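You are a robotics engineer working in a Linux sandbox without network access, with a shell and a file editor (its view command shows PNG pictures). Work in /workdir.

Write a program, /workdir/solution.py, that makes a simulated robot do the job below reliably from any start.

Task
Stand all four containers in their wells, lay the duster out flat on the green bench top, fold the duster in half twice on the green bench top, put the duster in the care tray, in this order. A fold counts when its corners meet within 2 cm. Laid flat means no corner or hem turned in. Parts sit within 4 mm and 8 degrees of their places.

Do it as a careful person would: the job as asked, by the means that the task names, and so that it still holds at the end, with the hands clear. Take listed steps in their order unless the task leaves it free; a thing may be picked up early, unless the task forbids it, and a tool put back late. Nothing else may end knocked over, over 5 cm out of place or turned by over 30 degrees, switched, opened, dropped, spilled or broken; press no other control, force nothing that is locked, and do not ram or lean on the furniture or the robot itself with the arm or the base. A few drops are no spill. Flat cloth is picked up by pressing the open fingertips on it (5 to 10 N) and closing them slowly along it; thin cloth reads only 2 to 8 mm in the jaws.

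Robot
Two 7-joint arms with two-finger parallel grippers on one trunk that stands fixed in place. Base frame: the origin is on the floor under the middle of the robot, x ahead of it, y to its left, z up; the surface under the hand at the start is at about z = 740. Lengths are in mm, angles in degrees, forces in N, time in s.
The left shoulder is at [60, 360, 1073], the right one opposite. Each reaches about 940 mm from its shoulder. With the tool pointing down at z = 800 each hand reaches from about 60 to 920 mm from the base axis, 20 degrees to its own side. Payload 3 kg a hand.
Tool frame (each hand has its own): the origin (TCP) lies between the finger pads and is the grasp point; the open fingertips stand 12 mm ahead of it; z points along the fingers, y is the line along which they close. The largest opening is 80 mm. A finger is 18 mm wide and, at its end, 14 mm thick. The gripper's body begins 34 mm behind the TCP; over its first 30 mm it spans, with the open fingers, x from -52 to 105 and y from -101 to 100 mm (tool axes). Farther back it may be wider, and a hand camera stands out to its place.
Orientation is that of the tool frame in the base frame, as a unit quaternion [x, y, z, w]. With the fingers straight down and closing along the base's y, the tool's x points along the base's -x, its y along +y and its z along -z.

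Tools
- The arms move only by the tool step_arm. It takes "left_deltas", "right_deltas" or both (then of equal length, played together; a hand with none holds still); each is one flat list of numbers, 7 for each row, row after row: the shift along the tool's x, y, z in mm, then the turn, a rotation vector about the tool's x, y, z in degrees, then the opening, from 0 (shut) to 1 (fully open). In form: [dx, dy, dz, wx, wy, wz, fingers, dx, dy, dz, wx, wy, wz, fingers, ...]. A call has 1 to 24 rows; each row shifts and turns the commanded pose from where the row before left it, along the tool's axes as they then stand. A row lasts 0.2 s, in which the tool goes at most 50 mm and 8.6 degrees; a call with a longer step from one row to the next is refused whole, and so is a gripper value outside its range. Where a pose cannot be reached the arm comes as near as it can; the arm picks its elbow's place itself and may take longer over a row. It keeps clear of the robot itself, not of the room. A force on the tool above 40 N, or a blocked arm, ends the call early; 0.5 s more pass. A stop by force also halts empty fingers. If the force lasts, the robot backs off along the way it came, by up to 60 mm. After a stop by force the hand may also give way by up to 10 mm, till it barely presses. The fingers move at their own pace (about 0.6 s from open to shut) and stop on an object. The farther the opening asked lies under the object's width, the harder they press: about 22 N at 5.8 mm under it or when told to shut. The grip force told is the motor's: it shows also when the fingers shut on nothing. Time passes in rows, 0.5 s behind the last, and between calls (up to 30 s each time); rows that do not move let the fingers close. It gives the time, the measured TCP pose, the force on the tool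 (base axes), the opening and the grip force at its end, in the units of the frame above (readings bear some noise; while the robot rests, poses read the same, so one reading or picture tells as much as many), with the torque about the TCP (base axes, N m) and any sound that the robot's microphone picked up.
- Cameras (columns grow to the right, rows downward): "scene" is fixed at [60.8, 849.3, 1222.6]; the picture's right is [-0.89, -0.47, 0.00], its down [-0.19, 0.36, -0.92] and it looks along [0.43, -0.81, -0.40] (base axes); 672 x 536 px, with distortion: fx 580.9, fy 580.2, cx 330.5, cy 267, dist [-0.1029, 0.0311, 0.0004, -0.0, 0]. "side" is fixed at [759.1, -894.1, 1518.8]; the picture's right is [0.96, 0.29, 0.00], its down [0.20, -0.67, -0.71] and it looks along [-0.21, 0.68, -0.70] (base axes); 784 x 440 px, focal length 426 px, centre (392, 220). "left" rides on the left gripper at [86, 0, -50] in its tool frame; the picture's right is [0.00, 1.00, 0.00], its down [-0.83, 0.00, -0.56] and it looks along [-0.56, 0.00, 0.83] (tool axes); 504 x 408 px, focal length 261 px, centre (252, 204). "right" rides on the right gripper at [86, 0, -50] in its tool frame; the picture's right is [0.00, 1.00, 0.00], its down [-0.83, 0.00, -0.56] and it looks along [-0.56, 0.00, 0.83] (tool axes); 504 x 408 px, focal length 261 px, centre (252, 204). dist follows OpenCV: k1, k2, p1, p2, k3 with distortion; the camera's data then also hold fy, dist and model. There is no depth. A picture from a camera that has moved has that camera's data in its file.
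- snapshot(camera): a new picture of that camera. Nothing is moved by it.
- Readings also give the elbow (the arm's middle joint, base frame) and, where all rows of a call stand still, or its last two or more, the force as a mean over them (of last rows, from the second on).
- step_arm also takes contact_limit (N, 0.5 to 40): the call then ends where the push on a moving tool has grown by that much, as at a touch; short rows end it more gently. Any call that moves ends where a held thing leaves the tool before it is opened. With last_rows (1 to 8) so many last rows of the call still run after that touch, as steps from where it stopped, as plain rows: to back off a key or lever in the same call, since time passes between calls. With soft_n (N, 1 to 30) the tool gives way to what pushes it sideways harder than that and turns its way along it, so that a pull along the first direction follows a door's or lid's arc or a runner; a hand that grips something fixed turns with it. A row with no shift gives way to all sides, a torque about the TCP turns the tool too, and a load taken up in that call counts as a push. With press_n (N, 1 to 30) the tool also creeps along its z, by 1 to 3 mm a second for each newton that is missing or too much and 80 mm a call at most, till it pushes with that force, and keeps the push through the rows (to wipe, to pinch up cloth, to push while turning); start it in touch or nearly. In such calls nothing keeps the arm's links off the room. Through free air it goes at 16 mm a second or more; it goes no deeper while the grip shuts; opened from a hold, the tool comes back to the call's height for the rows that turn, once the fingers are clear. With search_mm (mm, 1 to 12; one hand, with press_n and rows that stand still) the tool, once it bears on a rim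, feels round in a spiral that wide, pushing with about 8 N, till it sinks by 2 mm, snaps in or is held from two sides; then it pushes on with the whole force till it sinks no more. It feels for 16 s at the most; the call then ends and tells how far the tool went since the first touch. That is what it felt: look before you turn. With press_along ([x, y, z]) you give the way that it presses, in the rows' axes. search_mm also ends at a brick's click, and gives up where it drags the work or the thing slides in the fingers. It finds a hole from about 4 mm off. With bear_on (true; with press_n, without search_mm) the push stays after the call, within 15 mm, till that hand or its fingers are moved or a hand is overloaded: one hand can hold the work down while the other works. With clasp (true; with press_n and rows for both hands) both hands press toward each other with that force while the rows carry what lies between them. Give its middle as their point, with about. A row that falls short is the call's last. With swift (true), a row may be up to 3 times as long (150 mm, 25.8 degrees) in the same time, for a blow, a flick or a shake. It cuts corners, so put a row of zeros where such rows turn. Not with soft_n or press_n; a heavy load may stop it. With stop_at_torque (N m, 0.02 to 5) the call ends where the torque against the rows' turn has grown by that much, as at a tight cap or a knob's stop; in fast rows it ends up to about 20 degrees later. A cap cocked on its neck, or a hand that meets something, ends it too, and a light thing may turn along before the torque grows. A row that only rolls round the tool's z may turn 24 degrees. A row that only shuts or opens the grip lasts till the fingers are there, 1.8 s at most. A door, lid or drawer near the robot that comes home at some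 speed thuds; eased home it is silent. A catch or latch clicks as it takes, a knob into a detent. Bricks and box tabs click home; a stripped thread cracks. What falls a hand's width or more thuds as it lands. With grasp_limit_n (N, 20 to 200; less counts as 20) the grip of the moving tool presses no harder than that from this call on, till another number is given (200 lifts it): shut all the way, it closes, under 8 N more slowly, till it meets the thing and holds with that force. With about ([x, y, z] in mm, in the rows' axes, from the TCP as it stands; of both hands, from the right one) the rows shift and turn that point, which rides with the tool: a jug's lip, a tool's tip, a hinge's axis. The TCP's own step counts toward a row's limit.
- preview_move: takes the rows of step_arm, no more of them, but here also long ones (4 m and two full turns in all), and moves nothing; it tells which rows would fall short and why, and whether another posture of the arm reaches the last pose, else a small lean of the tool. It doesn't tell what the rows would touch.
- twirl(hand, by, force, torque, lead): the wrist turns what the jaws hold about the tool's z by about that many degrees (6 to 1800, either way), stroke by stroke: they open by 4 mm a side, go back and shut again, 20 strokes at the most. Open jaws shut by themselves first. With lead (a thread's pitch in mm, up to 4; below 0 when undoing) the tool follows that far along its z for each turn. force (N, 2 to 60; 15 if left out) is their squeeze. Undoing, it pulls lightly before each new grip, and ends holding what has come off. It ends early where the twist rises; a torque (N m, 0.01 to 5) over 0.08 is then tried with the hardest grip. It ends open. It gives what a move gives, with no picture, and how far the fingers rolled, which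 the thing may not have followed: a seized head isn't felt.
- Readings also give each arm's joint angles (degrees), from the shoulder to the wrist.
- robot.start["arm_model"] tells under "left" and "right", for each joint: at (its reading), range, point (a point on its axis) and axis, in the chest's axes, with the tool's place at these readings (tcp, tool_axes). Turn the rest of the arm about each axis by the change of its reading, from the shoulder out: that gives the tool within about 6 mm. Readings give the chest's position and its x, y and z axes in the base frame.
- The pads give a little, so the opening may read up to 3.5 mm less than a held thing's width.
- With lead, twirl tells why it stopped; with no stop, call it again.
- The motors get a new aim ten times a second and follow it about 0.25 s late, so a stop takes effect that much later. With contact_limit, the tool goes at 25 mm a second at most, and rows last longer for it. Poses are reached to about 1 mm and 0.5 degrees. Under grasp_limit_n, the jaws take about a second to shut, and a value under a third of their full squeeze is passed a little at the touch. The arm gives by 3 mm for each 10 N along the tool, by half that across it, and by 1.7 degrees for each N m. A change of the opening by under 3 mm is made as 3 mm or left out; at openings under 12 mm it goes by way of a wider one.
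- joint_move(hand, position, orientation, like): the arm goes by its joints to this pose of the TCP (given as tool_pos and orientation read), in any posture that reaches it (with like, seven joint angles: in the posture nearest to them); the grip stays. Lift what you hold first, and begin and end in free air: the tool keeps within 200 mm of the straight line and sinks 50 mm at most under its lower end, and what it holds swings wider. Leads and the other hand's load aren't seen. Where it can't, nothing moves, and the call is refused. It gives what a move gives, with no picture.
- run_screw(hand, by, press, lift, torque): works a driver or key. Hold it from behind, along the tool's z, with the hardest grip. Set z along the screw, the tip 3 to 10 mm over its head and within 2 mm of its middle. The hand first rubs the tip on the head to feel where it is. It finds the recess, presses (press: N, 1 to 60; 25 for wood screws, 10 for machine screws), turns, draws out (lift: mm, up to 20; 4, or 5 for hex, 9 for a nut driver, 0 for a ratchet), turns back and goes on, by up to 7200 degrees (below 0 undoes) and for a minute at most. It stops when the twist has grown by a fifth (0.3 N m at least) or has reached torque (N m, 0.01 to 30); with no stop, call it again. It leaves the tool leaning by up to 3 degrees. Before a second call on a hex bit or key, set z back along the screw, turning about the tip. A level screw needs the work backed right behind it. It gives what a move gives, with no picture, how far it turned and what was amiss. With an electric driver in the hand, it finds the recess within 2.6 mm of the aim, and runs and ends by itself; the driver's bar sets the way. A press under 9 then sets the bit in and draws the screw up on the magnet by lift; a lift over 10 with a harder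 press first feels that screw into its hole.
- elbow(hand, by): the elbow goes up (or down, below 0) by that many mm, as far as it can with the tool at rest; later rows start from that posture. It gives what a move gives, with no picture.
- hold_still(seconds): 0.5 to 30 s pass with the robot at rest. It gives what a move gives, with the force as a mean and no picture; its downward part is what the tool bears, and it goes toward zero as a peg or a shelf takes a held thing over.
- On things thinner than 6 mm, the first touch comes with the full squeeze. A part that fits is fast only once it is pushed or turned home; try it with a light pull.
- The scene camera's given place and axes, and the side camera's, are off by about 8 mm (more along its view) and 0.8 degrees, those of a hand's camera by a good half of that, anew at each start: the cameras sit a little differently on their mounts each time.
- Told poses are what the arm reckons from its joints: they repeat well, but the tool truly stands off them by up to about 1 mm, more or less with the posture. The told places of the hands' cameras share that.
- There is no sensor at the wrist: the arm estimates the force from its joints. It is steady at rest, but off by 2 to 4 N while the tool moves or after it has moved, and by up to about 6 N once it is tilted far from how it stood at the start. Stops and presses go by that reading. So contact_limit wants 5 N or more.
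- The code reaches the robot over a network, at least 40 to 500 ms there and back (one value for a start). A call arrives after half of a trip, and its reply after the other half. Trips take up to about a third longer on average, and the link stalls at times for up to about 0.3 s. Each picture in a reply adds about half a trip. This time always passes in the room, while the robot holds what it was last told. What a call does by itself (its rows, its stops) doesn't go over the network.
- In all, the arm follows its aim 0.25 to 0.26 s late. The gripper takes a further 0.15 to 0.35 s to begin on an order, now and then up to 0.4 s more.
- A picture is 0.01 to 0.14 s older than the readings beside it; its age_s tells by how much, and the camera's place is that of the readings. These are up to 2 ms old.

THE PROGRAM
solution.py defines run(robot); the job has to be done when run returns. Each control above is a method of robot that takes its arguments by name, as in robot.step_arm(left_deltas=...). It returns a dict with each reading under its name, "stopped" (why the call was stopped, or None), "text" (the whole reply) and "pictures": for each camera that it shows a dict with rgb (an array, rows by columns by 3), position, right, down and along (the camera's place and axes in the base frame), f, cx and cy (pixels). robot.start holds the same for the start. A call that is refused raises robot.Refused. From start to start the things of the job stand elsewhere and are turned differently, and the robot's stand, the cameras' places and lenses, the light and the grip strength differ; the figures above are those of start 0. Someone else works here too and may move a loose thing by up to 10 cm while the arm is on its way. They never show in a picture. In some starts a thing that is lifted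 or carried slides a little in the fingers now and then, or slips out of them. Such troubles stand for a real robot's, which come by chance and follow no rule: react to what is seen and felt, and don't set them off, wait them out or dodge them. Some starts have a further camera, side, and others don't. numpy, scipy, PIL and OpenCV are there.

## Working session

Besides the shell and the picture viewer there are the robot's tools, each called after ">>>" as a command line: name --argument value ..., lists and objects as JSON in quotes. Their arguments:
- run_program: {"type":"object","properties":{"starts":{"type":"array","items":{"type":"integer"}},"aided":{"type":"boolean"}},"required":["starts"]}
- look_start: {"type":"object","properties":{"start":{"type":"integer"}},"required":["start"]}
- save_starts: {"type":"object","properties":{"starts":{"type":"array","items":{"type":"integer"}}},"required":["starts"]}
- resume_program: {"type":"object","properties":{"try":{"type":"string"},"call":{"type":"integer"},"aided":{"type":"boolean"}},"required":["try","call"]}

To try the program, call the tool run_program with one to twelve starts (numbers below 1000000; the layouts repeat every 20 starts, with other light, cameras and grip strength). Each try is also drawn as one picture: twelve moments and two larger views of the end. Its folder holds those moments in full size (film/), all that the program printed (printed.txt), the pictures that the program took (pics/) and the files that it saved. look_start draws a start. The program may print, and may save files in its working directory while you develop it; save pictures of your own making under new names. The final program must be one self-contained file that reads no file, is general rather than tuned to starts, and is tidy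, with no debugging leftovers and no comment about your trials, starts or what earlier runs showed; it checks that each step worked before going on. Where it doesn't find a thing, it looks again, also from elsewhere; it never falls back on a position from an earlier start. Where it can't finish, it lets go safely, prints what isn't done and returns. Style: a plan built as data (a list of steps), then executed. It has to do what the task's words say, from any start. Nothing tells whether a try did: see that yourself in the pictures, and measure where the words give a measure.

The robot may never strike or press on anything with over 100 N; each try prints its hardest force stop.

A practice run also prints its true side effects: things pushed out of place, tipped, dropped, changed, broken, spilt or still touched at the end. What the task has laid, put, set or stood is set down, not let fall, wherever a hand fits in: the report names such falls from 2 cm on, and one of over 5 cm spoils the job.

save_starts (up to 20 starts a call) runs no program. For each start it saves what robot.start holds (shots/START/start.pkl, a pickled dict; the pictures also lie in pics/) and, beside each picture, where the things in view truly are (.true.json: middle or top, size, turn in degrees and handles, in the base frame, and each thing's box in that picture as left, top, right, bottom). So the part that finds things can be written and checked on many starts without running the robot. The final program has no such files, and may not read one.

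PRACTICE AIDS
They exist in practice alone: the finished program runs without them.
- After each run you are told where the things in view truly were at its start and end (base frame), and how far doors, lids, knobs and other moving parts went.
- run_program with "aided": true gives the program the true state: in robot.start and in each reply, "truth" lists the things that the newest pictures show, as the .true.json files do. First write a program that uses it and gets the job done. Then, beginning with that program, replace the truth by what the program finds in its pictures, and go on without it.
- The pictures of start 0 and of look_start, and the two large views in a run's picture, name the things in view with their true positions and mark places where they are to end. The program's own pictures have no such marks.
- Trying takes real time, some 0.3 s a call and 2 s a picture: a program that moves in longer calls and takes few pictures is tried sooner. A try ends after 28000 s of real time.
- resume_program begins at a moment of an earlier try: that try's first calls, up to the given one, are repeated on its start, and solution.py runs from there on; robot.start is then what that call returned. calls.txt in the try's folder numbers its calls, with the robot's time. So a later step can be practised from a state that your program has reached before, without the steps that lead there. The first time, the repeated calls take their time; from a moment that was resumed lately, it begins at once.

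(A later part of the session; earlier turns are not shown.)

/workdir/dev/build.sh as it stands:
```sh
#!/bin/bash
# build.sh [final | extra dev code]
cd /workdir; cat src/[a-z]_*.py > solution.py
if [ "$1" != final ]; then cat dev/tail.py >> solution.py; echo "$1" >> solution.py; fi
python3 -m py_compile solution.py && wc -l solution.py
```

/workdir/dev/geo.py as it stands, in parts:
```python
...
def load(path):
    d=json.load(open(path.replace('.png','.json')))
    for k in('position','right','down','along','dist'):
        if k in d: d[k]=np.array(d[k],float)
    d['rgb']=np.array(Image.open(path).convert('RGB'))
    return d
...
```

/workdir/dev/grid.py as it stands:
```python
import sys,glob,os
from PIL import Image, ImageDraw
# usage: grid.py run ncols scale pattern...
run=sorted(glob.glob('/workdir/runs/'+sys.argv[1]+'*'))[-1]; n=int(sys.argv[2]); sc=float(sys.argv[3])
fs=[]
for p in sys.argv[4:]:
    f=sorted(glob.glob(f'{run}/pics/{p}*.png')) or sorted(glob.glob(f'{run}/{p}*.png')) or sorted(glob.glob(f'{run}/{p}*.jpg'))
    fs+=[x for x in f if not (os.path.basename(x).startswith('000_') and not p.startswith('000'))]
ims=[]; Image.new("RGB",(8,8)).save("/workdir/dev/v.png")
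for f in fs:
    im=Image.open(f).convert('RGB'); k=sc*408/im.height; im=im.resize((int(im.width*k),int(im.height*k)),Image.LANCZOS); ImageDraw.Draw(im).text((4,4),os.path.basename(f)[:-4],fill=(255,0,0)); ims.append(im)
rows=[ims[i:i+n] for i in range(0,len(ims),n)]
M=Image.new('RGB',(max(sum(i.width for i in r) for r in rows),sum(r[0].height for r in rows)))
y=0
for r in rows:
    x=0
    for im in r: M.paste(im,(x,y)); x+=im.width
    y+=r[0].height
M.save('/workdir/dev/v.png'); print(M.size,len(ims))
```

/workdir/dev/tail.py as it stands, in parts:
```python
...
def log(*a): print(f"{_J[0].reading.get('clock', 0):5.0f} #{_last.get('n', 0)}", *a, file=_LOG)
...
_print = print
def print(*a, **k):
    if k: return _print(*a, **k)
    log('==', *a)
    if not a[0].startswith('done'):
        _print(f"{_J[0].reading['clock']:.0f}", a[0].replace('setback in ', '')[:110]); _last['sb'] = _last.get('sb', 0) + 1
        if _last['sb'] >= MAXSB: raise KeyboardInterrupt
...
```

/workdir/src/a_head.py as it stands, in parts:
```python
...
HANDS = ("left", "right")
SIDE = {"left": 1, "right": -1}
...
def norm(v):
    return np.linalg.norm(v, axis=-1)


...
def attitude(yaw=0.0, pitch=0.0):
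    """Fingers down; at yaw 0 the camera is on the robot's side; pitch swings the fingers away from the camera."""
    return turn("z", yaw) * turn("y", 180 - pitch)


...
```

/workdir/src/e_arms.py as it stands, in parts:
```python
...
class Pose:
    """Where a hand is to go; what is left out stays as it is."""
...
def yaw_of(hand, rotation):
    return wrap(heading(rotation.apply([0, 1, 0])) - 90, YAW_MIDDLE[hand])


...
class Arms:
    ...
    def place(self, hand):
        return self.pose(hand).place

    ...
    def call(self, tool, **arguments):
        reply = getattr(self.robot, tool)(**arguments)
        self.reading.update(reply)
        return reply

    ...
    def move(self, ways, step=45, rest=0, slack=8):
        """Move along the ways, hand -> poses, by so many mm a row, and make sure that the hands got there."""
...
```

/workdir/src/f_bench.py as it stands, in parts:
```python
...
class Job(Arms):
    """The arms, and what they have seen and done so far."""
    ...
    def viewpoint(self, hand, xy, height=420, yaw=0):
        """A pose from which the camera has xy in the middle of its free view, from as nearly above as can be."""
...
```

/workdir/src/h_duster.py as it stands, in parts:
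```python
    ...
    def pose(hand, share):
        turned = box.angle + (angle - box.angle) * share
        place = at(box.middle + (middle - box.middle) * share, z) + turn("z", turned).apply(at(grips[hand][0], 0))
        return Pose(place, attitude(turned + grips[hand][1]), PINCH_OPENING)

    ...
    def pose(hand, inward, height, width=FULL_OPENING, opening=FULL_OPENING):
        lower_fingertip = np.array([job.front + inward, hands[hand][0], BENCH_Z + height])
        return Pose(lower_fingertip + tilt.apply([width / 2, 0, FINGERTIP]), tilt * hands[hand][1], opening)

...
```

```bash
cd /workdir; for d in runs/063_start* runs/066_start*; do grep -B4 "in well polish" $d/log.txt | python3 -c "
import sys,re
t=sys.stdin.read()
for b in t.split('--'):
    s=re.findall(r'seat \[(.*?)\]',b); u=re.findall(r'touch True \[(.*?)\]',b); r=re.findall(r'polish pot (True|False)',b)
    if r: print('$d'[5:], s[-1:] , u[-1:], r)
"; done; grep -h -A12 "pick polish" runs/06[36]_start*/log.txt | grep "picked w" | awk '{print $5}' | tr '\n' ' '
```

```text
063_start0 ['-1.6  0.1 37.6'] [' 701.5 -327.3  785.8'] ['True']
063_start1 ['-1.5 -0.4 37.1'] [' 747.1 -479.6  785.2'] ['True']
063_start10 ['-1.5  0.3 38.1'] [' 800.7 -327.1  785.9'] ['True']
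063_start13 ['-1.6  0.8 38.4'] [' 603.3 -425.1  786. '] ['True']
063_start15 ['-1.  -0.1 37.9'] [' 601.  -326.4  785.7'] ['True']
063_start18 ['-1.   0.2 37. '] [' 601.9 -476.   784.9'] ['True']
063_start2 ['-1.7  0.5 38.3'] [' 751.7 -375.9  786.4'] ['True']
063_start4 ['-1.8  0.1 37.6'] [' 701.1 -325.2  785.9'] ['True']
063_start6 ['-0.4  0.  37.9'] [' 601.7 -326.1  785.8'] ['True']
063_start8 ['-0.9  0.9 38.5'] [' 749.9 -325.9  786.6'] ['True']
066_start0 ['-0.9  0.3 38.2'] [' 700.7 -326.7  786.2'] ['True']
066_start1 ['-1.3 -0.2 37.9'] [' 746.4 -477.8  786.1'] ['True']
066_start10 ['-1.5 -0.3 37.6'] [' 800.6 -326.3  785.5'] ['True']
066_start11 ['-1.   0.8 38.2'] [' 550.8 -377.1  786. '] ['True']
066_start13 ['-0.3  0.6 38.1'] [' 602.4 -423.7  785.8'] ['False']
066_start18 ['-0.1  0.2 39. '] [' 601.1 -473.6  786.9'] ['True']
066_start19 ['-2.2  0.2 37.5'] [' 701.3 -477.   785.5'] ['True']
066_start2 ['-1.5  0.1 38.6'] [' 750.7 -376.   786.9'] ['True']
066_start4 ['-1.4  0.8 38.8'] [' 702.  -325.6  786.6'] ['True']
066_start5 ['-0.9  0.  36.9'] [' 650.9 -378.   784.9'] ['False']
066_start5 ['-1.8  0.2 36.9'] [' 651.4 -379.   784.9'] ['False']
066_start5 ['-0.1 -0.  37.4'] [' 652.1 -376.9  785.6'] ['True']
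066_start6 ['-1.   0.1 37.7'] [' 600.6 -327.   785.7'] ['True']
066_start8 ['-1.3  0.7 37.6'] [' 750.8 -324.9  785.8'] ['True']
45.6 46.2 45.4 45.8 45.8 45.5 45.6 46.2 45.9 45.1 46.1 46.2 45.6 46.0 45.5 46.2 46.1 45.6 46.2 45.4 45.5 46.3 45.8 45.5 46.2 45.9 45.8 46.1 46.2 45.2 46.0 45.5 44.7 45.8 45.5 44.9 45.8 46.1 45.9 46.2 46.1 
```

```bash
cd /workdir; for s in 1 2 4 19; do echo S$s; grep -B3 -A3 "STOP.*held thing" runs/066_start$s/log.txt | grep -v "==\|cloth\|pinch" | cut -c1-210 | sed 's/stopped in row//; s/the held thing left the tool; the commanded pose is now the measured one/LEFT/' | grep "pick \|LEFT\|sight oil\|sight wax" | head -12; done
```

```text
S1
  207 #104 pick oil bottle right [851.7 -34.  824. ] yaw 30 lean 21 True merit 12
  215 #107   sight oil bottle [850.  -31.6 740. ]  0.88 T [851.0, -31.0, 790.0] 
  224 #112   STOP  5 (right hand): LEFT [ 428.7  468.7 1049.8] [849.5 -31.9 924.1]
  233 #116   sight oil bottle [838.2 -25.3 756.5] LYING 142 0.81 T [799.0, 7.0, 757.0] 90
  233 #116 pick oil bottle right [794.    9.2 762. ] yaw 142 lean 48 True merit 56
S2
  275 #144 pick oil bottle right [551.2 101.7 824. ] yaw 15 lean 0 True merit 32
  282 #147   sight oil bottle [550.6 102.1 740. ]  0.84 T [551.0, 102.0, 790.0] 
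  292 #152   STOP  4 (right hand): LEFT [ 429.9  469.3 1049.7] [550.4 101.8 906.7]
  300 #156   sight oil bottle [551.8 102.  740. ]  0.76 T [551.0, 102.0, 790.0] 
  300 #156 pick oil bottle right [551.8 102.  824. ] yaw 15 lean 0 True merit 33
S4
  225 #116 pick oil bottle left [765.6  27.6 824. ] yaw -30 lean 0 True merit 21
  229 #118   sight oil bottle [765.2  29.  740. ]  0.72 T [764.0, 28.0, 790.0] 
  240 #123   STOP  5 (left hand): LEFT [765.5  29.8 929. ] [ 430.3 -469.2 1050.4]
  248 #127   sight oil bottle [795.4  -3.7 756.5] LYING -134 0.72 T [758.0, -38.0, 757.0] 90
  248 #127 pick oil bottle right [766.1 -33.8 756.5] yaw 46 lean 0 False merit 28
  315 #155 pick oil bottle right [501.7 102.3 824. ] yaw 45 lean 0 True merit 33
  323 #158   sight oil bottle [500.8 102.6 740. ]  0.85 T [501.0, 102.0, 790.0] 
  334 #163   STOP  4 (right hand): LEFT [ 432.8  470.8 1049.6] [500.3 102.1 905.2]
  344 #167   sight oil bottle [514.9 100.6 756.5] LYING -1 0.80 T [563.0, 100.0, 757.0] 90
  344 #167 pick oil bottle left [570.9  99.4 762. ] yaw -1 lean 48 True merit 46
S19
   57 #42 pick wax stick right [540.7  38.5 782. ] yaw 30 lean 0 True merit 33
   65 #45   sight wax stick [542.1  41.2 740. ]  0.92 T [542.0, 41.0, 771.0] 
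   73 #50   STOP  4 (right hand): LEFT [ 430.   469.3 1052.4] [542.   40.6 869.7]
   82 #54   sight wax stick [537.7  42.  740. ]  0.91 T [538.0, 43.0, 771.0] 
  211 #128 pick oil bottle right [709.2 -15.3 824. ] yaw 30 lean 0 True merit 32
  218 #131   sight oil bottle [708.7 -12.5 740. ]  0.84 T [709.0, -13.0, 790.0] 
  226 #136   STOP  5 (right hand): LEFT [ 431.   470.6 1050.3] [709.1 -12.8 929.4]
  234 #140   sight oil bottle [714.9 -21.8 740. ]  0.76 T [714.0, -18.0, 790.0] 
  234 #140 pick oil bottle right [714.9 -21.8 824. ] yaw 15 lean 0 True merit 32
  240 #143   sight oil bottle [714.2 -17.3 740. ]  0.84 T [714.0, -18.0, 790.0] 
  248 #148   STOP  5 (right hand): LEFT [ 429.2  468.6 1048.8] [713.2 -16.5 930. ]
  257 #152   sight oil bottle [728.2 -16.  756.5] LYING 15 0.81 T [775.0, 1.0, 757.0] 90
```

```bash
cd /workdir; python3 dev/grid.py 066_start10 8 0.56 d0 d1 d2; cp dev/v.png dev/v2.png; sed -n '/done: stand the oil/,$p' runs/066_start10/log.txt | sed -E 's/ whole.* T / T /; s/sides.*//; s/np.float64//g' | cut -c1-130 | head -48
```

```text
(1824, 912) 29
  244 #151 == done: stand the oil bottle in its well
  248 #153 cloth 1 flatten T (724,-31,1) (698,58,1) (686,34,90) (701,-147,1) 
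  251 #154 pinch {'left': ([707.0, 44.0], -67)}
  263 #158   pinched [5.2]
  276 #163 cloth 2 trail T (684,255,1) (686,362,18) (671,344,46) (653,98,1) 
  282 #166 pinch {'right': ([658.0, 141.0], 135)}
  298 #170   pinched [3.4]
  311 #175 cloth 3 trail T (568,-187,4) (689,-48,4) (637,-146,7) (654,-341,61) 
  317 #178 pinch {'left': ([671.0, -80.0], -104)}
  333 #182   pinched [3.9]
  346 #187 cloth 4 trail T (619,66,9) (695,285,4) (665,258,1) (615,43,10) 
  352 #190 pinch {'right': ([633.0, 86.0], 63)}
  363 #194   pinched [4.7]
  376 #199 cloth 5 trail T (655,-347,46) (639,-136,1) (623,-162,1) (657,-354,71) 
  382 #202 pinch {'left': ([606.0, -98.0], -108)}
  395 #206   pinched [5.2]
  408 #211 cloth 6 trail T (664,80,1) (667,280,8) (671,321,1) (661,65,7) 
  412 #213 == setback in 'lay the duster flat': no corner of the duster was found
  424 #218 cloth 7 flatten T (664,80,1) (663,283,11) (662,324,1) (662,63,3) 
  427 #219 pinch {'right': ([688.0, 99.0], 119)}
  440 #223   pinched [3.1]
  454 #228 cloth 8 trail T (654,-334,31) (576,-73,4) (566,-88,5) (641,-332,34) 
  461 #231 pinch {'left': ([665.0, -73.0], -115)}
  478 #235   pinched [3.9]
  491 #240 cloth 9 trail T (623,36,1) (649,305,1) (645,267,1) (611,17,1) 
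  498 #243 pinch {'right': ([629.0, 56.0], 63)}
  518 #247   pinched [4.4]
  531 #252 cloth 10 trail T (658,-343,46) (553,-92,14) (560,-110,1) (659,-356,71) 
  538 #255 pinch {'left': ([630.0, -77.0], -115)}
  553 #259   pinched [3.6]
  567 #264 cloth 11 trail T (663,73,5) (639,292,1) (639,274,14) (698,35,1) 
  573 #267 pinch {'right': ([699.0, 81.0], 87)}
  589 #271   pinched [3.4]
  603 #276 cloth 12 trail T (647,-320,27) (620,-82,1) (621,-115,1) (647,-352,48) 
  607 #278 == setback in 'lay the duster flat': no corner of the duster was found
  617 #283 cloth 13 flatten T (642,-315,9) (620,-82,1) (621,-115,1) (666,-358,9) 
  617 #283 pinch {'right': ([654.0, -318.0], 54)}
  633 #287   pinched [2.6]
  648 #292 cloth 14 trail T (608,-183,1) (639,35,1) (617,-140,1) (658,-349,66) 
  648 #292 pinch {'left': ([687.0, -59.0], 75)}
  653 #293 == setback in 'lay the duster flat': the left hand fell short of [687. -59. 870.]
  670 #300 cloth 15 flatten T (618,-212,1) (640,14,1) (624,-161,1) (658,-365,9) 
  670 #300 pinch {'right': ([651.0, -331.0], 24)}
  681 #304   pinched [12.5]
  696 #309 cloth 16 trail T (594,-104,23) (657,39,1) (630,-85,1) (666,-335,39) 
  696 #309 pinch {'left': ([708.0, -56.0], 71)}
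  709 #313   pinched [3.1]
  709 #313 lay 1 span 272
```

View /workdir/dev/v2.png

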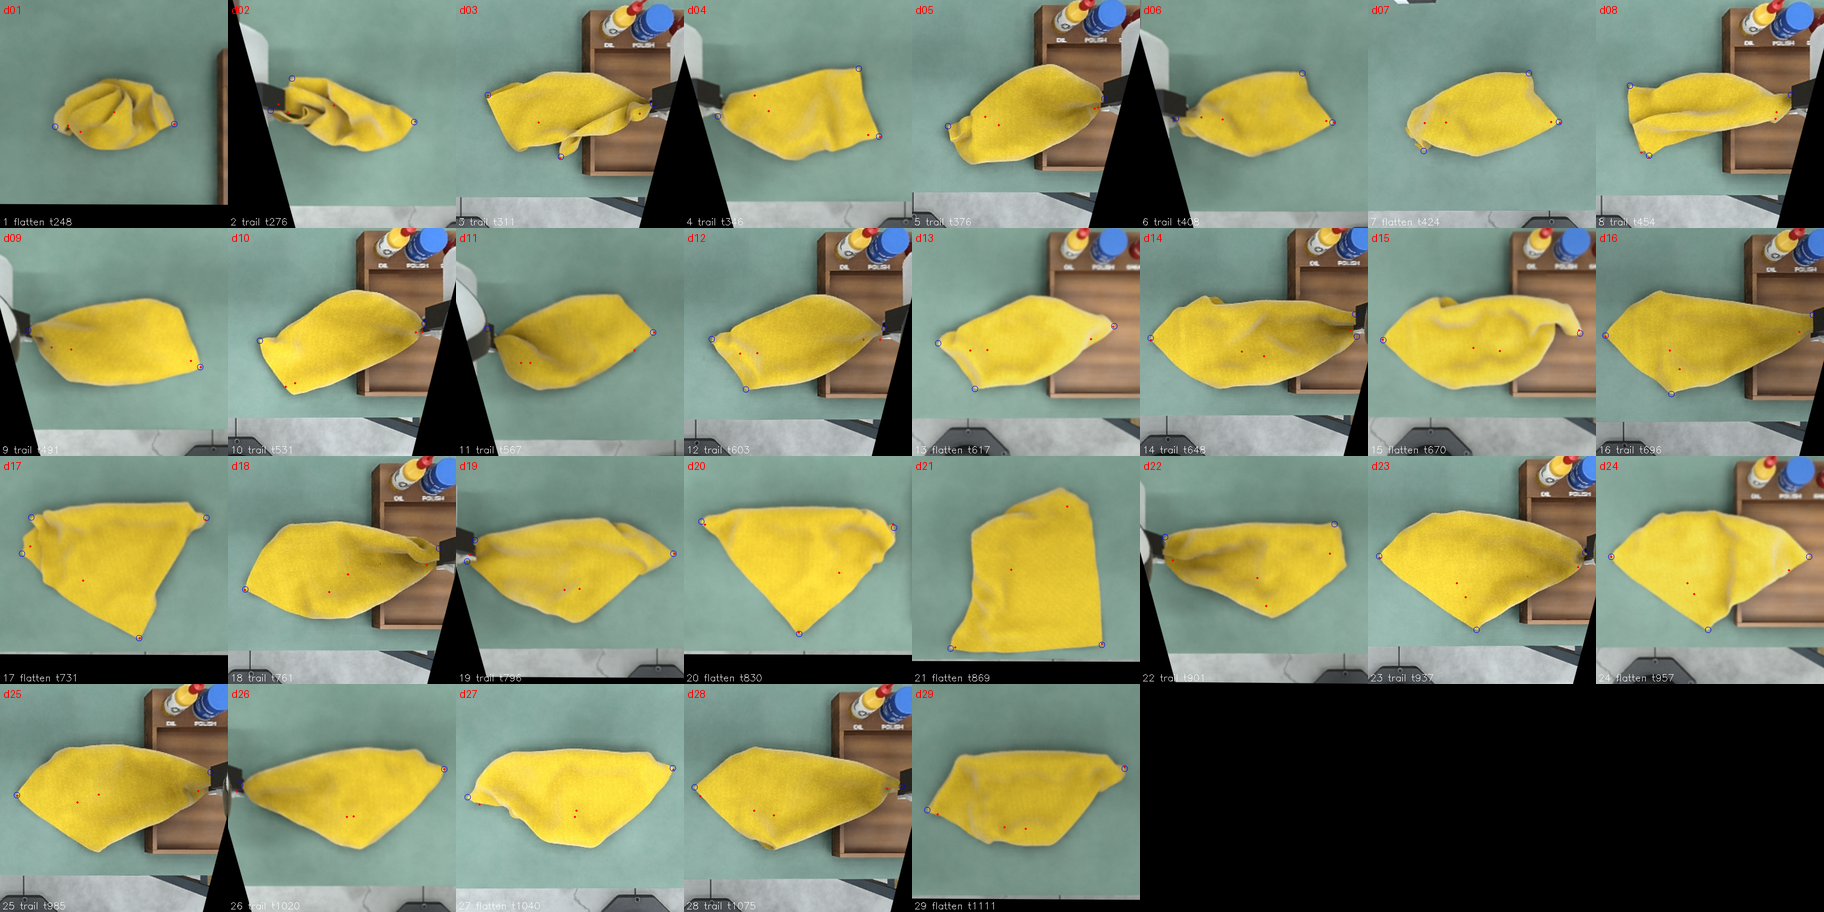

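```bash
cd /workdir; cat > dev/seq.py <<'EOF'
import sys,re,glob
for d in sorted(glob.glob(f'/workdir/runs/{sys.argv[1]}_start*'),key=lambda d:int(d.split('start')[-1])):
    t=open(d+'/log.txt').read(); t=t[t.rfind('done: stand the oil'):] if 'done: stand the oil' in t else ''
    o=[]
    for l in t.split('\n'):
        if m:=re.search(r'cloth (\d+) (\w+) .*area ([\d.]+).* hems (\d+).*max (\d+)',l): o.append(f"{m[2][:2]}{m[1]}[{m[5] if m[2]=='trail' else m[3][1:]}{'h' if int(m[4]) else ''}]")
        elif m:=re.search(r'(pinched|scooped|caught) \[(.*)\]',l): o.append(m[1][0]+m[2].replace(' ',''))
        elif m:=re.search(r'lay (-?1)',l): o.append('L')
        elif 'setback' in l: o.append('!'+('short' if 'short' in l else 'miss' if 'between' in l else 'left' if 'left the' in l else l.split(': ')[1][-14:].replace(' ','_')))
        elif 'done:' in l and 'stand' not in l: o.append('DONE')
    print(d.split('start')[-1]+':',' '.join(o))
EOF
python3 dev/seq.py 066 | cut -c1-520; cat runs/0[0-4]*/log.jsonl 2>/dev/null | python3 -c "
import sys,json,collections
R=collections.defaultdict(list)
for l in sys.stdin:
    j=json.loads(l)
    if 'gap' in j: R[j['gap'],j['press']].append(j['w'])
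for k,v in sorted(R.items()): print(k,len(v),'held',sum(x>.6 for x in v))
"
```

```text
0: fl1[.23] p3.9 tr2[371] p3.1 tr3[403] p3.4 L fl4[.61h] p12.9 !left fl5[.28] p3.6 tr6[200] p3.9 tr7[255] !left fl8[.34] p11.8 tr9[297] p3.1 tr10[287] p5.0 tr11[272] p3.1 tr12[380] p2.8 tr13[397] !short fl14[.48] p3.9 tr15[246] p3.9 tr16[216] p3.4 tr17[243] p4.5 tr18[263] p3.9 tr19[268] !ster_was_found fl20[.37] !miss fl21[.37] !miss fl22[.37] p2.0 tr23[292] p2.5 !short
1: fl1[.27] p3.0 tr2[182] p3.5 tr3[218] p3.4 tr4[326] p2.7 tr5[373] p2.7 L fl6[.80] fl7[.83h] p2.9 tr8[365] p2.2 tr9[376] !short fl10[.47] p4.5 tr11[296] p2.6 tr12[331] p12.6 tr13[283] p11.8 tr14[296] p3.0 tr15[369] !ster_was_found fl16[.45] p2.4 tr17[433] !short fl18[.48] p2.9 tr19[371] !short fl20[.44] p2.6 tr21[368] !short fl22[.49] p2.4 tr23[432] !short
2: fl1[.25] p3.7 tr2[371] p2.7 tr3[405] p2.9 L fl4[.60h] p3.2,3.1 L fl5[.73h] p2.7 tr6[379] p6.3 L fl7[.44] !short fl8[.44] p2.6 tr9[408] p6.1 L fl10[.44] !short fl11[.45] p2.6 tr12[434] !short fl13[.42] p2.7 tr14[377] p5.1 L fl15[.33] !miss fl16[.22] p3.6 tr17[361] p3.9 L fl18[.32] p5.1,4.8 L fl19[.40] p3.6 tr20[412] p4.2 L fl21[.31] !miss fl22[.24] !miss
4: fl1[.24] p4.8 tr2[250] p4.0 tr3[300h] p2.4 tr4[373] p2.4 tr5[397] p7.2 L fl6[.62h] p2.0,2.8 L fl7[.85h] p3.2 tr8[385] p3.2 tr9[380] !short fl10[.33] p3.6 tr11[401] p2.4 L fl12[.46] !short fl13[.46] p3.2 tr14[300] p6.4 tr15[245] !miss fl16[.30] p2.0 tr17[376] !short fl18[.32] p3.2 tr19[367] p3.2 L fl20[.45] p2.8,2.8 L !short
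5: fl1[.27] p2.3 !short fl2[.19] p3.2 !short fl3[.16] p3.5 tr4[202] p2.9 !short fl5[.28] p3.2 tr6[197] p3.2 !short fl7[.29] p6.4 !short
6: fl1[.24] p5.3 tr2[254] p2.6 tr3[316] p2.0 tr4[294] p3.0 L fl5[.55] p3.0 tr6[355] p2.6 tr7[383] p2.3 L fl8[.54h] p3.3 tr9[247] p3.3 tr10[361] p3.0 tr11[283] !left fl12[.45] p4.3 tr13[250] p5.0 !short fl14[.19] p4.6 !short fl15[.23] p3.3 !short fl16[.22] p6.3 !short fl17[.17] p5.9 tr18[184] p3.3 !short fl19[.22] p3.0 !short
8: fl1[.25] p2.2 tr2[366] p3.8 tr3[332] p2.9 tr4[401] p3.8 L fl5[.52] p2.5,13.7 L fl6[.56] p3.6 tr7[274] p3.5 tr8[407] p2.9 L fl9[.65h] p3.6,3.0 L fl10[.87h] p3.0,2.9 L fl11[.98h] DONE fo12[.98h] p2.9,3.0 se13[.51h] !folded_in_half fl14[.51h] p5.5,14.8 L !left fl15[.22] p6.0 tr16[296] p3.4 tr17[392] !short fl18[.41] p3.0 tr19[380] !short
10: fl1[.23] p5.2 tr2[267] p3.4 tr3[301] p3.9 tr4[255] p4.7 tr5[230] p5.2 tr6[256] !ster_was_found fl7[.33] p3.1 tr8[274] p3.9 tr9[290] p4.4 tr10[290] p3.6 tr11[264] p3.4 tr12[275] !ster_was_found fl13[.38] p2.6 tr14[390] !short fl15[.48] p12.5 tr16[376] p3.1 L fl17[.57] p3.6 tr18[357] p2.9 tr19[397] p3.6 L fl20[.55] p3.4,2.6 L fl21[.70] p3.1 tr22[304] p2.6 tr23[384] !short fl24[.53] p3.6 tr25[352] p2.9 tr26[405] !short fl27[.51] p3.4 tr28[363] p4.7 L fl29[.50] !miss fl30[.34] p3.6 tr31[355] p2.3 L fl32[.45] p4.4,2
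11: fl1[.26] p3.2 tr2[255] p3.9 tr3[325] p2.5 !short fl4[.21] p2.6 !short fl5[.19] p4.1 tr6[157] p4.0 !short fl7[.18] p6.5 !short fl8[.17] p4.0 tr9[190] p4.4 tr10[319] p2.9 !short fl11[.24] p4.4 tr12[222] p3.7 !short fl13[.18] p4.7 !short
13: 
18: fl1[.26] p6.7 !short fl2[.15] fl3[.15] p4.1 tr4[288] p2.6 !short fl5[.23] p4.4 tr6[247] p3.3 !short fl7[.19] p4.4 !short fl8[.15] p4.4 !short fl9[.15] p4.8 !short fl10[.15] p4.4 tr11[137] p3.3 !short
19: fl1[.23] p4.1 tr2[272] p3.8 tr3[309] p3.9 !short fl4[.17] p4.3 tr5[263] p3.2 tr6[294] p6.3 !short fl7[.17] p7.8 !short fl8[.17] p4.8 tr9[250] p2.8 tr10[365] p3.0 !short
(52, 6) 13 held 5
(52, 10) 18 held 8
(64, 6) 18 held 11
(64, 8) 2 held 2
(64, 10) 35 held 32
(76, 6) 12 held 9
(76, 10) 11 held 4
```

```bash
cd /workdir; cat > dev/pick.py <<'EOF'
import sys,glob
from PIL import Image, ImageDraw
# pick.py ncols size run:start:n,n,n ...
n,S=int(sys.argv[1]),int(sys.argv[2]); ims=[]
for a in sys.argv[3:]:
    r,s,ks=a.split(':')
    for k in ks.split(','):
        f=f'/workdir/runs/{int(r):03d}_start{s}/'+(f'd{int(k):02d}.png' if k[0].isdigit() else k+'.png')
        im=Image.open(glob.glob(f)[0]).convert('RGB'); im=im.resize((S*im.width//im.height,S),Image.LANCZOS); ImageDraw.Draw(im).text((3,3),f'{s}:{k}',fill=(255,0,0)); ims.append(im)
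rows=[ims[i:i+n] for i in range(0,len(ims),n)]
M=Image.new('RGB',(max(sum(i.width for i in r) for r in rows),S*len(rows)))
for y,r in enumerate(rows):
    x=0
    for im in r: M.paste(im,(x,y*S)); x+=im.width
M.save('/workdir/dev/v.png')
EOF
python3 dev/pick.py 7 230 66:1:5,6,7 66:2:3,4,5 66:0:4 66:4:5,6,7 66:6:8 66:8:9,10,13
```

```text
(no output)
```

View /workdir/dev/v.png

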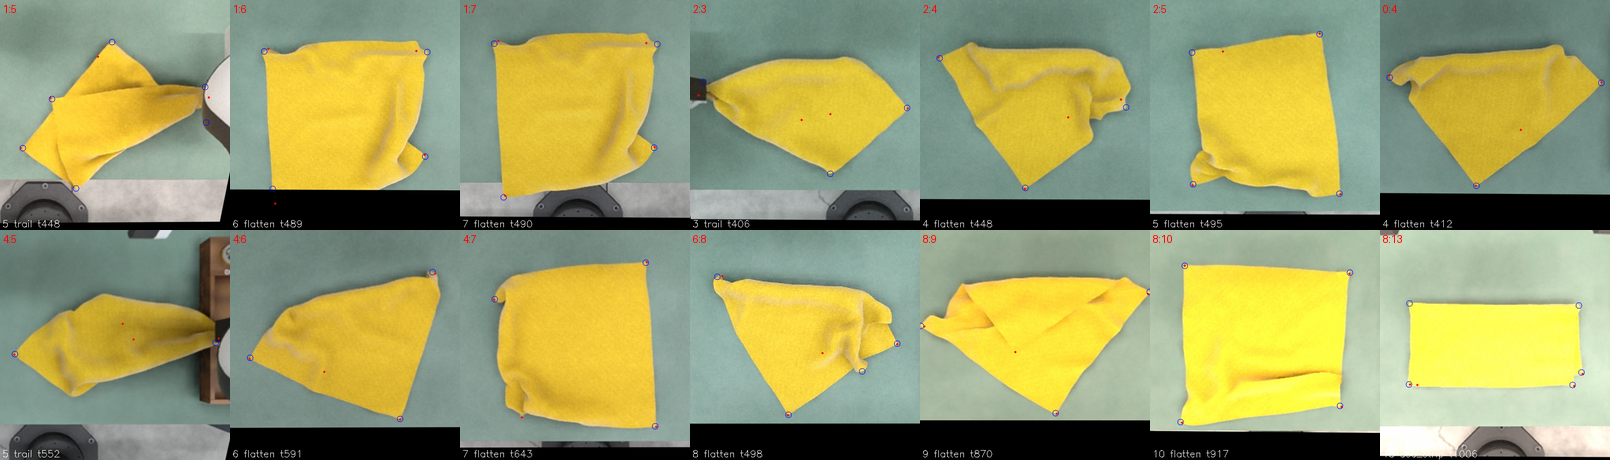

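```bash
cd /workdir; cat > /tmp/x.py <<'EOF'
def run(robot):
    job = Job(robot); job.wall = 1020
    V = lambda *a: np.array(a, float)
    def mv(tag, ways, **k):
        job.move(ways, slack=1e9, **k)
        _print(tag, *[f"{h[0]} err {norm(job.place(h) - ways[h][-1].place):.0f}" for h in ways], *[f"{h[0]}E {np.round(job.reading[h + '_elbow']).astype(int)} q {np.round(job.reading[h + '_joint angles']).astype(int)}" for h in HANDS], job.reading['text'][:0])
    def park(h, p=(430, 470, 1050), yaw=60): return Pose(V(p[0], SIDE[h] * p[1], p[2]), attitude(-SIDE[h] * yaw), 80)
    mv('park', {h: [park(h)] for h in HANDS})
    mv('low', {'right': [Pose(V(450, 0, 900), attitude(90))]})
    mv('top', {'right': [Pose(V(359, 230, 1165), attitude(90))]}, rest=2); _print(job.reading['text'][:400])
    mv('park2', {'left': [park('left', (330, 560, 1080))]})
    mv('top', {'right': [Pose(V(359, 230, 1165), attitude(90))]}, rest=2)
    mv('top far', {'right': [Pose(V(610, 128, 1165), attitude(90))]}, rest=2)
    mv('end', {'right': [Pose(V(660, -250, 900), attitude(90)), Pose(V(660, -322, 880), attitude(90))]}, rest=2)
    mv('look', {'left': [job.viewpoint('left', V(620, -12))]})
    job.move({'left': [Pose(V(687, -59, 1000), attitude(-105))]}, slack=1e9)
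    mv('Q', {'left': [Pose(V(687, -59, 950), attitude(-105))]}, rest=2); _print(job.reading['text'][:400])
    r = robot.preview_move(left_deltas=[0, 0, 40, 0, 0, 0, 1, 100, 0, 0, 0, 0, 0, 1, -200, 0, 0, 0, 0, 0, 1]); _print({k: v for k, v in r.items() if k != 'pictures' and not k.startswith(('left_', 'right_', 'chest'))})
    _print(robot.start['arm_model']['left'])
EOF
dev/build.sh "$(cat /tmp/x.py)"
```

```text
1636 solution.py
```

>>> run_program --starts '[10]' --aided true

```text
start 10: the program ran to its end; ended at 25 s after 11 calls; force stops 0; side effects: none; picture: runs/068_start10/film.png
truly, at the start (base frame, mm): light oil bottle middle [566.0, 318.0, 790.0], turned 95.0 degrees; metal polish pot middle [846.0, 338.0, 766.0], turned 124.0 degrees; grease tub middle [640.0, 208.0, 770.0], turned -62.0 degrees; wax stick middle [588.0, 207.0, 771.0], turned 99.0 degrees; duster middle [719.0, -20.0, 766.0], its own corners [[724.0, -31.0, 741.0], [698.0, 58.0, 741.0], [686.0, 34.0, 830.0], [701.0, -147.0, 741.0]], 22% lying open; care tray top [654.0, -350.0, 748.0], turned 90.0 degrees; care tray middle [685.0, -350.0, 754.0], turned -90.0 degrees
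truly, at the end (base frame, mm): light oil bottle middle [566.0, 318.0, 790.0], turned 95.0 degrees; metal polish pot middle [846.0, 338.0, 766.0], turned 124.0 degrees; grease tub middle [640.0, 208.0, 770.0], turned -62.0 degrees; wax stick middle [588.0, 207.0, 771.0], turned 99.0 degrees; duster middle [719.0, -20.0, 766.0], its own corners [[724.0, -31.0, 741.0], [698.0, 58.0, 741.0], [686.0, 34.0, 830.0], [701.0, -147.0, 741.0]], 22% lying open; care tray top [654.0, -350.0, 748.0], turned 90.0 degrees; care tray middle [685.0, -350.0, 754.0], turned -90.0 degrees
truly, parts that move: light switch rocker turns from -7 (shut) to 7 (open) degrees: 7 at the start, 7 to 7 on the way, 7 at the end
8  237 1232] q [ 22  47  14  45   0 105  32] rE [ 264 -356 1328] q [ -1  24   4 116  -2  40 -85] 
Q l err 1 lE [ 320  241 1231] q [ 18  48  25  69 -20  68 -62] rE [ 264 -356 1328] q [ -1  24   4 116  -3  40 -85] 
clock: 25.2
left_tool_pos: [686.2, -59.0, 949.5]
left_orientation: [0.792, 0.61, 0.001, 0.001]
left_contact_force: [-2.4, -1.4, 0.1]
left_mean force: [-2.07, -1.55, -0.31]
left_ft_torque: [0.14, -0.25, -0.13]
left_grip_width: 80.1
left_gripper_force: 0.2
left_joint angles: [17.5, 47.6, 25.0, 68.9, -19.7, 67.5, -62.1]
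left_elbow: [320.0, 240.9, 1231.0]
right_tool_pos: [658.9, -321.0, 878.0]
right_o
{'stopped': None, 'text': 'every row is in reach', 'every row is in reach': '', 'truth': [{'name': 'light oil bottle', 'centre': [566.0, 318.0, 790.0], 'size': [33.0, 33.0, 100.0], 'yaw': 95.0, 'tilt': 0, 'foot_top_z': [740.0, 840.0]}, {'name': 'metal polish pot', 'centre': [846.0, 338.0, 766.0], 'size': [46.0, 46.0, 53.0], 'yaw': 124.0, 'tilt': 0, 'foot_top_z': [740.0, 793.0]}, {'name': 'grease tub', 'centre': [640.0, 208.0, 770.0], 'size': [30.0, 30.0, 60.0], 'yaw': -62.0, 'tilt': 0, 'foot_top_z': [740.0, 800.0]}, {'name': 'wax stick', 'centre': [588.0, 207.0, 771.0], 'size': [24.0, 24.0, 62.0], 'yaw': 99.0, 'tilt': 0, 'foot_top_z': [740.0, 802.0]}, {'name': 'duster', 'centre': [719.0, -20.0, 766.0], 'corners': [[653.0, 2.0, 766.0], [701.0, -147.0, 741.0], [770.0, -83.0, 770.0], [708.0, 74.0, 769.0]], 'top_z': 830.0, 'own_corners': [[724.0, -31.0, 741.0], [698.0, 58.0, 741.0], [686.0, 34.0, 830.0], [701.0, -147.0, 741.0]], 'lies_open': 0.22}, {'name': 'care tray', 'top': [654.0, -350.0, 748.0], 'size': [222.0, 220.0], 'yaw': 90.0}, {'name': 'care tray', 'centre': [685.0, -350.0, 754.0], 'size': [240.0, 300.0, 28.0], 'yaw': -90.0, 'tilt': 0, 'foot_top_z': [740.0, 768.0]}]}
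{'at': [5.02, -11.45, 3.14, 134.13, 0.71, 57.15, 7.81], 'range': [[-164.0, 164.0], [-99.0, 99.0], [-164.0, 164.0], [6.0, 174.0], [-164.0, 164.0], [-33.0, 179.0], [-209.0, 119.0]], 'point': [[60.0, 360.0, 0.0], [60.0, 360.0, 0.0], [-2.5, 365.5, 309.7], [77.5, 353.9, 326.1], [441.8, 303.6, 188.0], [441.8, 303.6, 188.0], [529.3, 291.8, 81.3]], 'axis': [[0.0, 0.0, -1.0], [0.0875, 0.9962, 0.0], [0.1978, -0.0174, -0.9801], [0.1409, 0.99, 0.0109], [-0.8339, 0.1127, 0.5402], [0.1342, 0.991, 0.0004], [-0.0026, 0.0, 1.0]], 'slides': [False, False, False, False, False, False, False], 'tcp': [529.5, 291.8, -18.7], 'tool_axes': [[-1.0, -0.0017, -0.0026], [-0.0017, 1.0, 0.0], [0.0026, 0.0, -1.0]]}
```

```bash
cd /workdir; grep -v "^left_\|^right_\|^{\|^clock\|^chest" runs/068_start10/printed.txt | cut -c1-190 | head -14; grep -n "STOP\|setback" runs/066_start0/log.txt | cut -c1-150 | tail -12; sed -n '/ 949 /,$p' runs/066_start0/log.txt | grep -a "pinch \|cloth" | sed -E 's/ whole.* T / T /; s/sides.*//' | cut -c1-120|head -8
```

```text
park l err 1 r err 0 lE [ -22  390 1388] q [  3 -29 -18 149 -10  58 -68] rE [ -20 -384 1389] q [  0 -28 -16 149  -9  58 -69] 
low r err 2 lE [ -22  390 1388] q [  3 -29 -18 149 -10  58 -68] rE [ 178 -271 1364] q [ 30  12  13 131  -4  37 -44] 
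top r err 2 lE [ -22  390 1388] q [  3 -29 -18 149 -10  58 -68] rE [ 165 -210 1343] q [ 45  20  22  79  -8  82 -22] 
park2 l err 0 lE [-108  374 1353] q [ -8 -44 -26 153 -19  69 -80] rE [ 165 -210 1344] q [ 45  20  22  79  -8  82 -22] 
top r err 0 lE [-107  374 1353] q [ -8 -44 -26 153 -19  69 -80] rE [ 165 -209 1343] q [ 45  20  22  79  -8  82 -23] 
top far r err 1 lE [-107  374 1353] q [ -8 -44 -26 153 -19  69 -80] rE [ 273 -186 1249] q [ 35  43  16  41 -10  96 -45] 
end r err 2 lE [-107  374 1353] q [ -8 -44 -26 153 -19  69 -80] rE [ 264 -356 1328] q [ -1  24   4 116  -2  40 -85] 
look l err 2 lE [ 318  237 1232] q [ 22  47  14  45   0 105  32] rE [ 264 -356 1328] q [ -1  24   4 116  -2  40 -85] 
Q l err 1 lE [ 320  241 1231] q [ 18  48  25  69 -20  68 -62] rE [ 264 -356 1328] q [ -1  24   4 116  -3  40 -85] 
118:  538 #237   STOP stopped in row 3 (left hand): the held thing left the tool; the commanded pose is now the measured one [487.3  -7.4 773.4] [ 430
119:  538 #237 == setback in 'lay the duster flat': stopped in row 3 (left hand): the held thing left the tool; the commanded pose is now the measured
137:  739 #301 == setback in 'lay the duster flat': the left hand fell short of [611.  31. 870.]
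154:  949 #368 == setback in 'lay the duster flat': no corner of the duster was found
157:  976 #377 == setback in 'lay the duster flat': the duster is not between the fingers
160:  994 #384   STOP stopped in row 9 (left hand): the force on the tool passed its limit at 40 N (the readings are from after the  [598.8 309.5 752.
161:  997 #385   STOP stopped in row 9 (left hand): the force on the tool passed its limit at 40 N (the readings are from after the  [599.5 308.8 752.
162: 1000 #386   STOP stopped in row 11 (left hand): the force on the tool passed its limit at 40 N (the readings are from after the [600.1 308.6 752.
163: 1002 #387 == setback in 'lay the duster flat': the duster is not between the fingers
166: 1021 #394   STOP stopped in row 13 (left hand): the force on the tool passed its limit at 40 N (the readings are from after the [596.3 311.1 752.
167: 1024 #395   STOP stopped in row 12 (left hand): the force on the tool passed its limit at 40 N (the readings are from after the [596.3 312.1 752.
172: 1070 #410 == setback in 'lay the duster flat': the right hand fell short of [ 510.  221. 1165.]
  961 #373 cloth 20 flatten T (486,219,1) (570,245,1) (647,0,1) (540,32,1) 
  961 #373 pinch {'left': ([603.0, 316.0], -122)}
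  984 #381 cloth 21 flatten T (486,219,1) (570,245,1) (647,0,1) (540,32,1) 
  984 #381 pinch {'left': ([599.0, 311.0], -120)}
 1010 #391 cloth 22 flatten T (482,222,1) (569,245,1) (647,0,1) (540,32,1) 
 1010 #391 pinch {'left': ([596.0, 311.0], -113)}
 1046 #402 cloth 23 trail T (460,198,1) (590,225,1) (519,104,1) (596,-60,15) 
 1053 #405 pinch {'right': ([608.0, -38.0], 102)}
```

```bash
cd /workdir; grep -m1 -B3 "fell short" runs/066_start18/log.txt | cut -c1-110; grep -m1 -B2 "fell short" runs/066_start1/log.txt | cut -c1-110; cat > /tmp/x.py <<'EOF'
def run(robot):
    job = Job(robot)
    def show(t): _print(t, *[f"{h[0]} {job.place(h).round()} yaw {yaw_of(h, job.pose(h).attitude):.0f} E {np.round(job.reading[h + '_elbow']).astype(int)} q {np.round(job.reading[h + '_joint angles']).astype(int)}" for h in HANDS])
    show('at'); _print([l for l in robot.start['text'].split('\n') if not l.startswith(('left_', 'right_', 'chest', 'clock'))][:4], robot.start['stopped'])
    job.call('hold_still', seconds=1); show('still')
    for h in HANDS: job.call('elbow', hand=h, by=200)
    show('elbows up')
EOF
dev/build.sh "$(cat /tmp/x.py)"
```

```text
  250 #137 cloth 1 flatten whole 1 area 0.26 L [182.6 154.3] W [156.9 186.1] ang -21.8 stray 19.5 blunt 22.2 h
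  254 #138 pinch {'left': ([540.0, -67.0], 5)}
  268 #142   pinched [6.7]
  273 #143 == setback in 'lay the duster flat': the left hand fell short of [ 410. -286. 1165.]
  554 #232 cloth 9 trail whole 1 area 0.48 L [174.7 173.2] W [262.  397.5] ang 7.2 stray 40.4 blunt 45.9 hems 
  554 #232 pinch {'right': ([646.0, 27.0], -76)}
  561 #234 == setback in 'lay the duster flat': the right hand fell short of [646.  27. 760.]
1624 solution.py
```

>>> resume_program --try "066_start18" --call 143

```text
start 18: the program ran to its end; ended at 278 s after 3 calls; force stops 0; side effects: ca cloth is still touched; picture: runs/069_start18/film.png
truly, at the start (base frame, mm): light oil bottle middle [756.0, 77.0, 790.0], turned -45.0 degrees; metal polish pot middle [642.0, 225.0, 766.0], turned -124.0 degrees; grease tub middle [446.0, 138.0, 770.0], turned -174.0 degrees; wax stick middle [588.0, -13.0, 771.0], turned 153.0 degrees; duster middle [587.0, -112.0, 762.0], its own corners [[590.0, -110.0, 741.0], [526.0, -20.0, 760.0], [517.0, -166.0, 760.0], [624.0, -250.0, 741.0]], 27% lying open; green bench top top [560.0, -185.0, 740.0], turned 90.0 degrees; care tray top [454.0, -500.0, 748.0], turned 90.0 degrees; care tray middle [485.0, -500.0, 754.0], turned -90.0 degrees; light switch rocker middle [833.0, 100.0, 1193.0], turned to 7.0 degrees (shut -7.0, open 7.0)
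truly, at the end (base frame, mm): light oil bottle middle [601.0, -414.0, 798.0], turned 45.0 degrees; metal polish pot middle [601.0, -475.0, 774.0], turned -49.0 degrees; grease tub middle [602.0, -539.0, 778.0], turned -114.0 degrees; wax stick middle [601.0, -590.0, 779.0], turned -147.0 degrees; duster middle [422.0, -281.0, 1009.0], its own corners [[436.0, -233.0, 989.0], [441.0, -236.0, 1086.0], [423.0, -324.0, 900.0], [437.0, -266.0, 832.0]], 12% lying open; green bench top top [560.0, -185.0, 740.0], turned 90.0 degrees; care tray top [454.0, -500.0, 748.0], turned 90.0 degrees; care tray middle [485.0, -500.0, 754.0], turned -90.0 degrees
truly, parts that move: light switch rocker turns from -7 (shut) to 7 (open) degrees: 7 at the start, 7 to 7 on the way, 7 at the end; door lever turns from 0 (shut) to 40 (open) degrees: -0 at the start, -0 to -0 on the way, -0 at the end
at l [ 433. -249. 1120.] yaw -74 E [ 266  202 1271] q [ 21  45  62  67 -39  87   2] r [ 428. -469. 1048.] yaw 60 E [  60 -178 1344] q [ -70  -42   49  148   34   67 -104]
['left hand out of reach, approached as far as the arm can: row 15 (row 15: the arm would meet the other arm; short by 6.0 mm and 2.0 degrees)', "left joints allow a turn about the tool's z of: [50.0, 0.0]"] None
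still l [ 433. -249. 1120.] yaw -74 E [ 266  202 1271] q [ 21  45  62  67 -39  87   2] r [ 428. -469. 1048.] yaw 60 E [  60 -178 1344] q [ -70  -42   49  148   34   67 -104]
elbows up l [ 433. -249. 1120.] yaw -74 E [ 266  202 1271] q [ 21  45  63  68 -39  87   2] r [ 428. -469. 1048.] yaw 60 E [   2 -305 1390] q [-30 -28  13 150   8  58 -82]
```

>>> resume_program --try "066_start1" --call 234

```text
start 1: the program ran to its end; ended at 565 s after 3 calls; force stops 0; side effects: ca cloth is still touched; picture: runs/070_start1/film.png
truly, at the start (base frame, mm): light oil bottle middle [851.0, -31.0, 790.0], turned 176.0 degrees; metal polish pot middle [637.0, 99.0, 766.0], turned 54.0 degrees; grease tub middle [544.0, 158.0, 770.0], turned -142.0 degrees; wax stick middle [774.0, 178.0, 771.0], turned 126.0 degrees; duster middle [619.0, -190.0, 760.0], its own corners [[599.0, -209.0, 741.0], [644.0, -82.0, 760.0], [607.0, -130.0, 815.0], [544.0, -329.0, 741.0]], 28% lying open; green bench top top [710.0, -185.0, 740.0], turned 90.0 degrees; care tray top [604.0, -500.0, 748.0], turned 90.0 degrees; care tray middle [635.0, -500.0, 754.0], turned -90.0 degrees
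truly, at the end (base frame, mm): light oil bottle middle [746.0, -417.0, 798.0], turned 133.0 degrees; metal polish pot middle [746.0, -477.0, 774.0], turned 114.0 degrees; grease tub middle [745.0, -539.0, 778.0], turned -82.0 degrees; wax stick middle [747.0, -592.0, 779.0], turned -173.0 degrees; duster middle [605.0, 111.0, 753.0], its own corners [[581.0, 122.0, 741.0], [619.0, 304.0, 801.0], [585.0, 110.0, 741.0], [615.0, -67.0, 741.0]], 46% lying open; green bench top top [710.0, -185.0, 740.0], turned 90.0 degrees; care tray top [599.0, -500.0, 748.0], turned 90.0 degrees
truly, parts that move: light switch rocker turns from -7 (shut) to 7 (open) degrees: 7 at the start, 7 to 7 on the way, 7 at the end; door lever turns from 0 (shut) to 40 (open) degrees: -0 at the start, -0 to -0 on the way, -0 at the end
at l [622. 272. 786.] yaw -90 E [ 265  203 1272] q [-131  -40  142  119   43   35 -110] r [646.  28. 834.] yaw 104 E [ 263 -164 1238] q [-130  -46  160   89   19   48  -81]
['right hand out of reach, approached as far as the arm can: row 2 (row 2: the arm would meet the other arm; short by 12.0 mm and 0.0 degrees)', "right joints allow a turn about the tool's z of: [0.0, -130.0]"] None
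still l [622. 272. 786.] yaw -90 E [ 265  203 1272] q [-131  -40  142  119   43   35 -110] r [646.  28. 835.] yaw 104 E [ 263 -164 1237] q [-130  -46  160   89   19   48  -81]
elbows up l [621. 272. 786.] yaw -90 E [ 277  248 1289] q [-145  -35  155  121   28   30 -100] r [646.  28. 834.] yaw 104 E [ 263 -164 1237] q [-130  -46  160   89   19   48  -81]
```

```bash
cd /workdir; cat > dev/moved.py <<'EOF'
import sys,glob,pickle,numpy as np
for d in sorted(glob.glob(f'/workdir/runs/{sys.argv[1]}*')):
    last={}; t=open(d+'/log.txt').read(); import re
    m=re.search(r'#(\d+) == done: stand the oil',t); n0=int(m[1]) if m else 1e9
    for f in sorted(glob.glob(d+'/s*.pkl'),key=lambda f:(len(f),f)):
        if 'state' in f: continue
        n=int(f.split('/s')[-1][:-4])
        for x in pickle.load(open(f,'rb'))[4] or []:
            if x['name'] in('care tray','light oil bottle') and 'centre' in x:
                c=np.array(x['centre']); k=x['name']
                if k in last and n>n0 and np.linalg.norm(c-last[k][1])>4: print(d[-11:],k,'#',last[k][0],last[k][1],'-> #',n,c)
                last[k]=(n,c)
EOF
python3 dev/moved.py 066; sed -n '/^  5[3-9][0-9] /,/^  8[0-9][0-9] /p' runs/066_start0/log.txt | sed -E 's/ whole.* T / T /; s/sides.*//' | cut -c1-110 | head -5; grep -n "^  3[0-9][0-9] \|^  4[0-9][0-9] " runs/066_start0/log.txt | sed -E 's/ whole.* T / T /; s/sides.*//' | cut -c1-130 | tail -12
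```

```text
/066_start0 light oil bottle # 243 [ 700. -265.  798.] -> # 252 [ 594. -187.  785.]
/066_start0 care tray # 230 [ 585. -350.  754.] -> # 252 [ 520. -297.  754.]
/066_start0 light oil bottle # 252 [ 594. -187.  785.] -> # 264 [ 624. -157.  785.]
/066_start0 light oil bottle # 308 [ 623. -158.  785.] -> # 318 [ 501. -224.  770.]
/066_start0 light oil bottle # 330 [ 501. -224.  770.] -> # 342 [ 412. -286.  765.]
  538 #237   STOP stopped in row 3 (left hand): the held thing left the tool; the commanded pose is now the me
  538 #237 == setback in 'lay the duster flat': stopped in row 3 (left hand): the held thing left the tool; th
  553 #243 cloth 8 flatten T (577,-140,1) (446,10,5) (486,18,4) (517,-217,11) 
  553 #243 pinch {'right': ([562.0, -246.0], 177)}
  570 #247   pinched [11.8]
103:  389 #188   pinched [3.4]
104:  389 #188 lay 1 span 272
105:  412 #197 cloth 4 flatten T (522,-43,1) (626,209,1) (415,43,1) (613,-197,2) 
106:  416 #198 pinch {'left': ([607.0, 174.0], -53)}
107:  428 #202   pinched [12.9]
108:  434 #204   STOP stopped in row 3 (left hand): the held thing left the tool; the commanded pose is now the measured one [ 517
109:  434 #204 == setback in 'lay the duster flat': stopped in row 3 (left hand): the held thing left the tool; the commanded pose
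110:  443 #208 cloth 5 flatten T (504,-142,7) (579,-12,1) (594,-143,1) (463,-229,18) 
111:  447 #209 pinch {'left': ([565.0, -53.0], -172)}
112:  465 #213   pinched [3.6]
113:  480 #218 cloth 6 trail T (589,64,3) (578,261,13) (566,122,1) (464,97,1) 
114:  488 #221 pinch {'right': ([436.0, 119.0], 28)}
```

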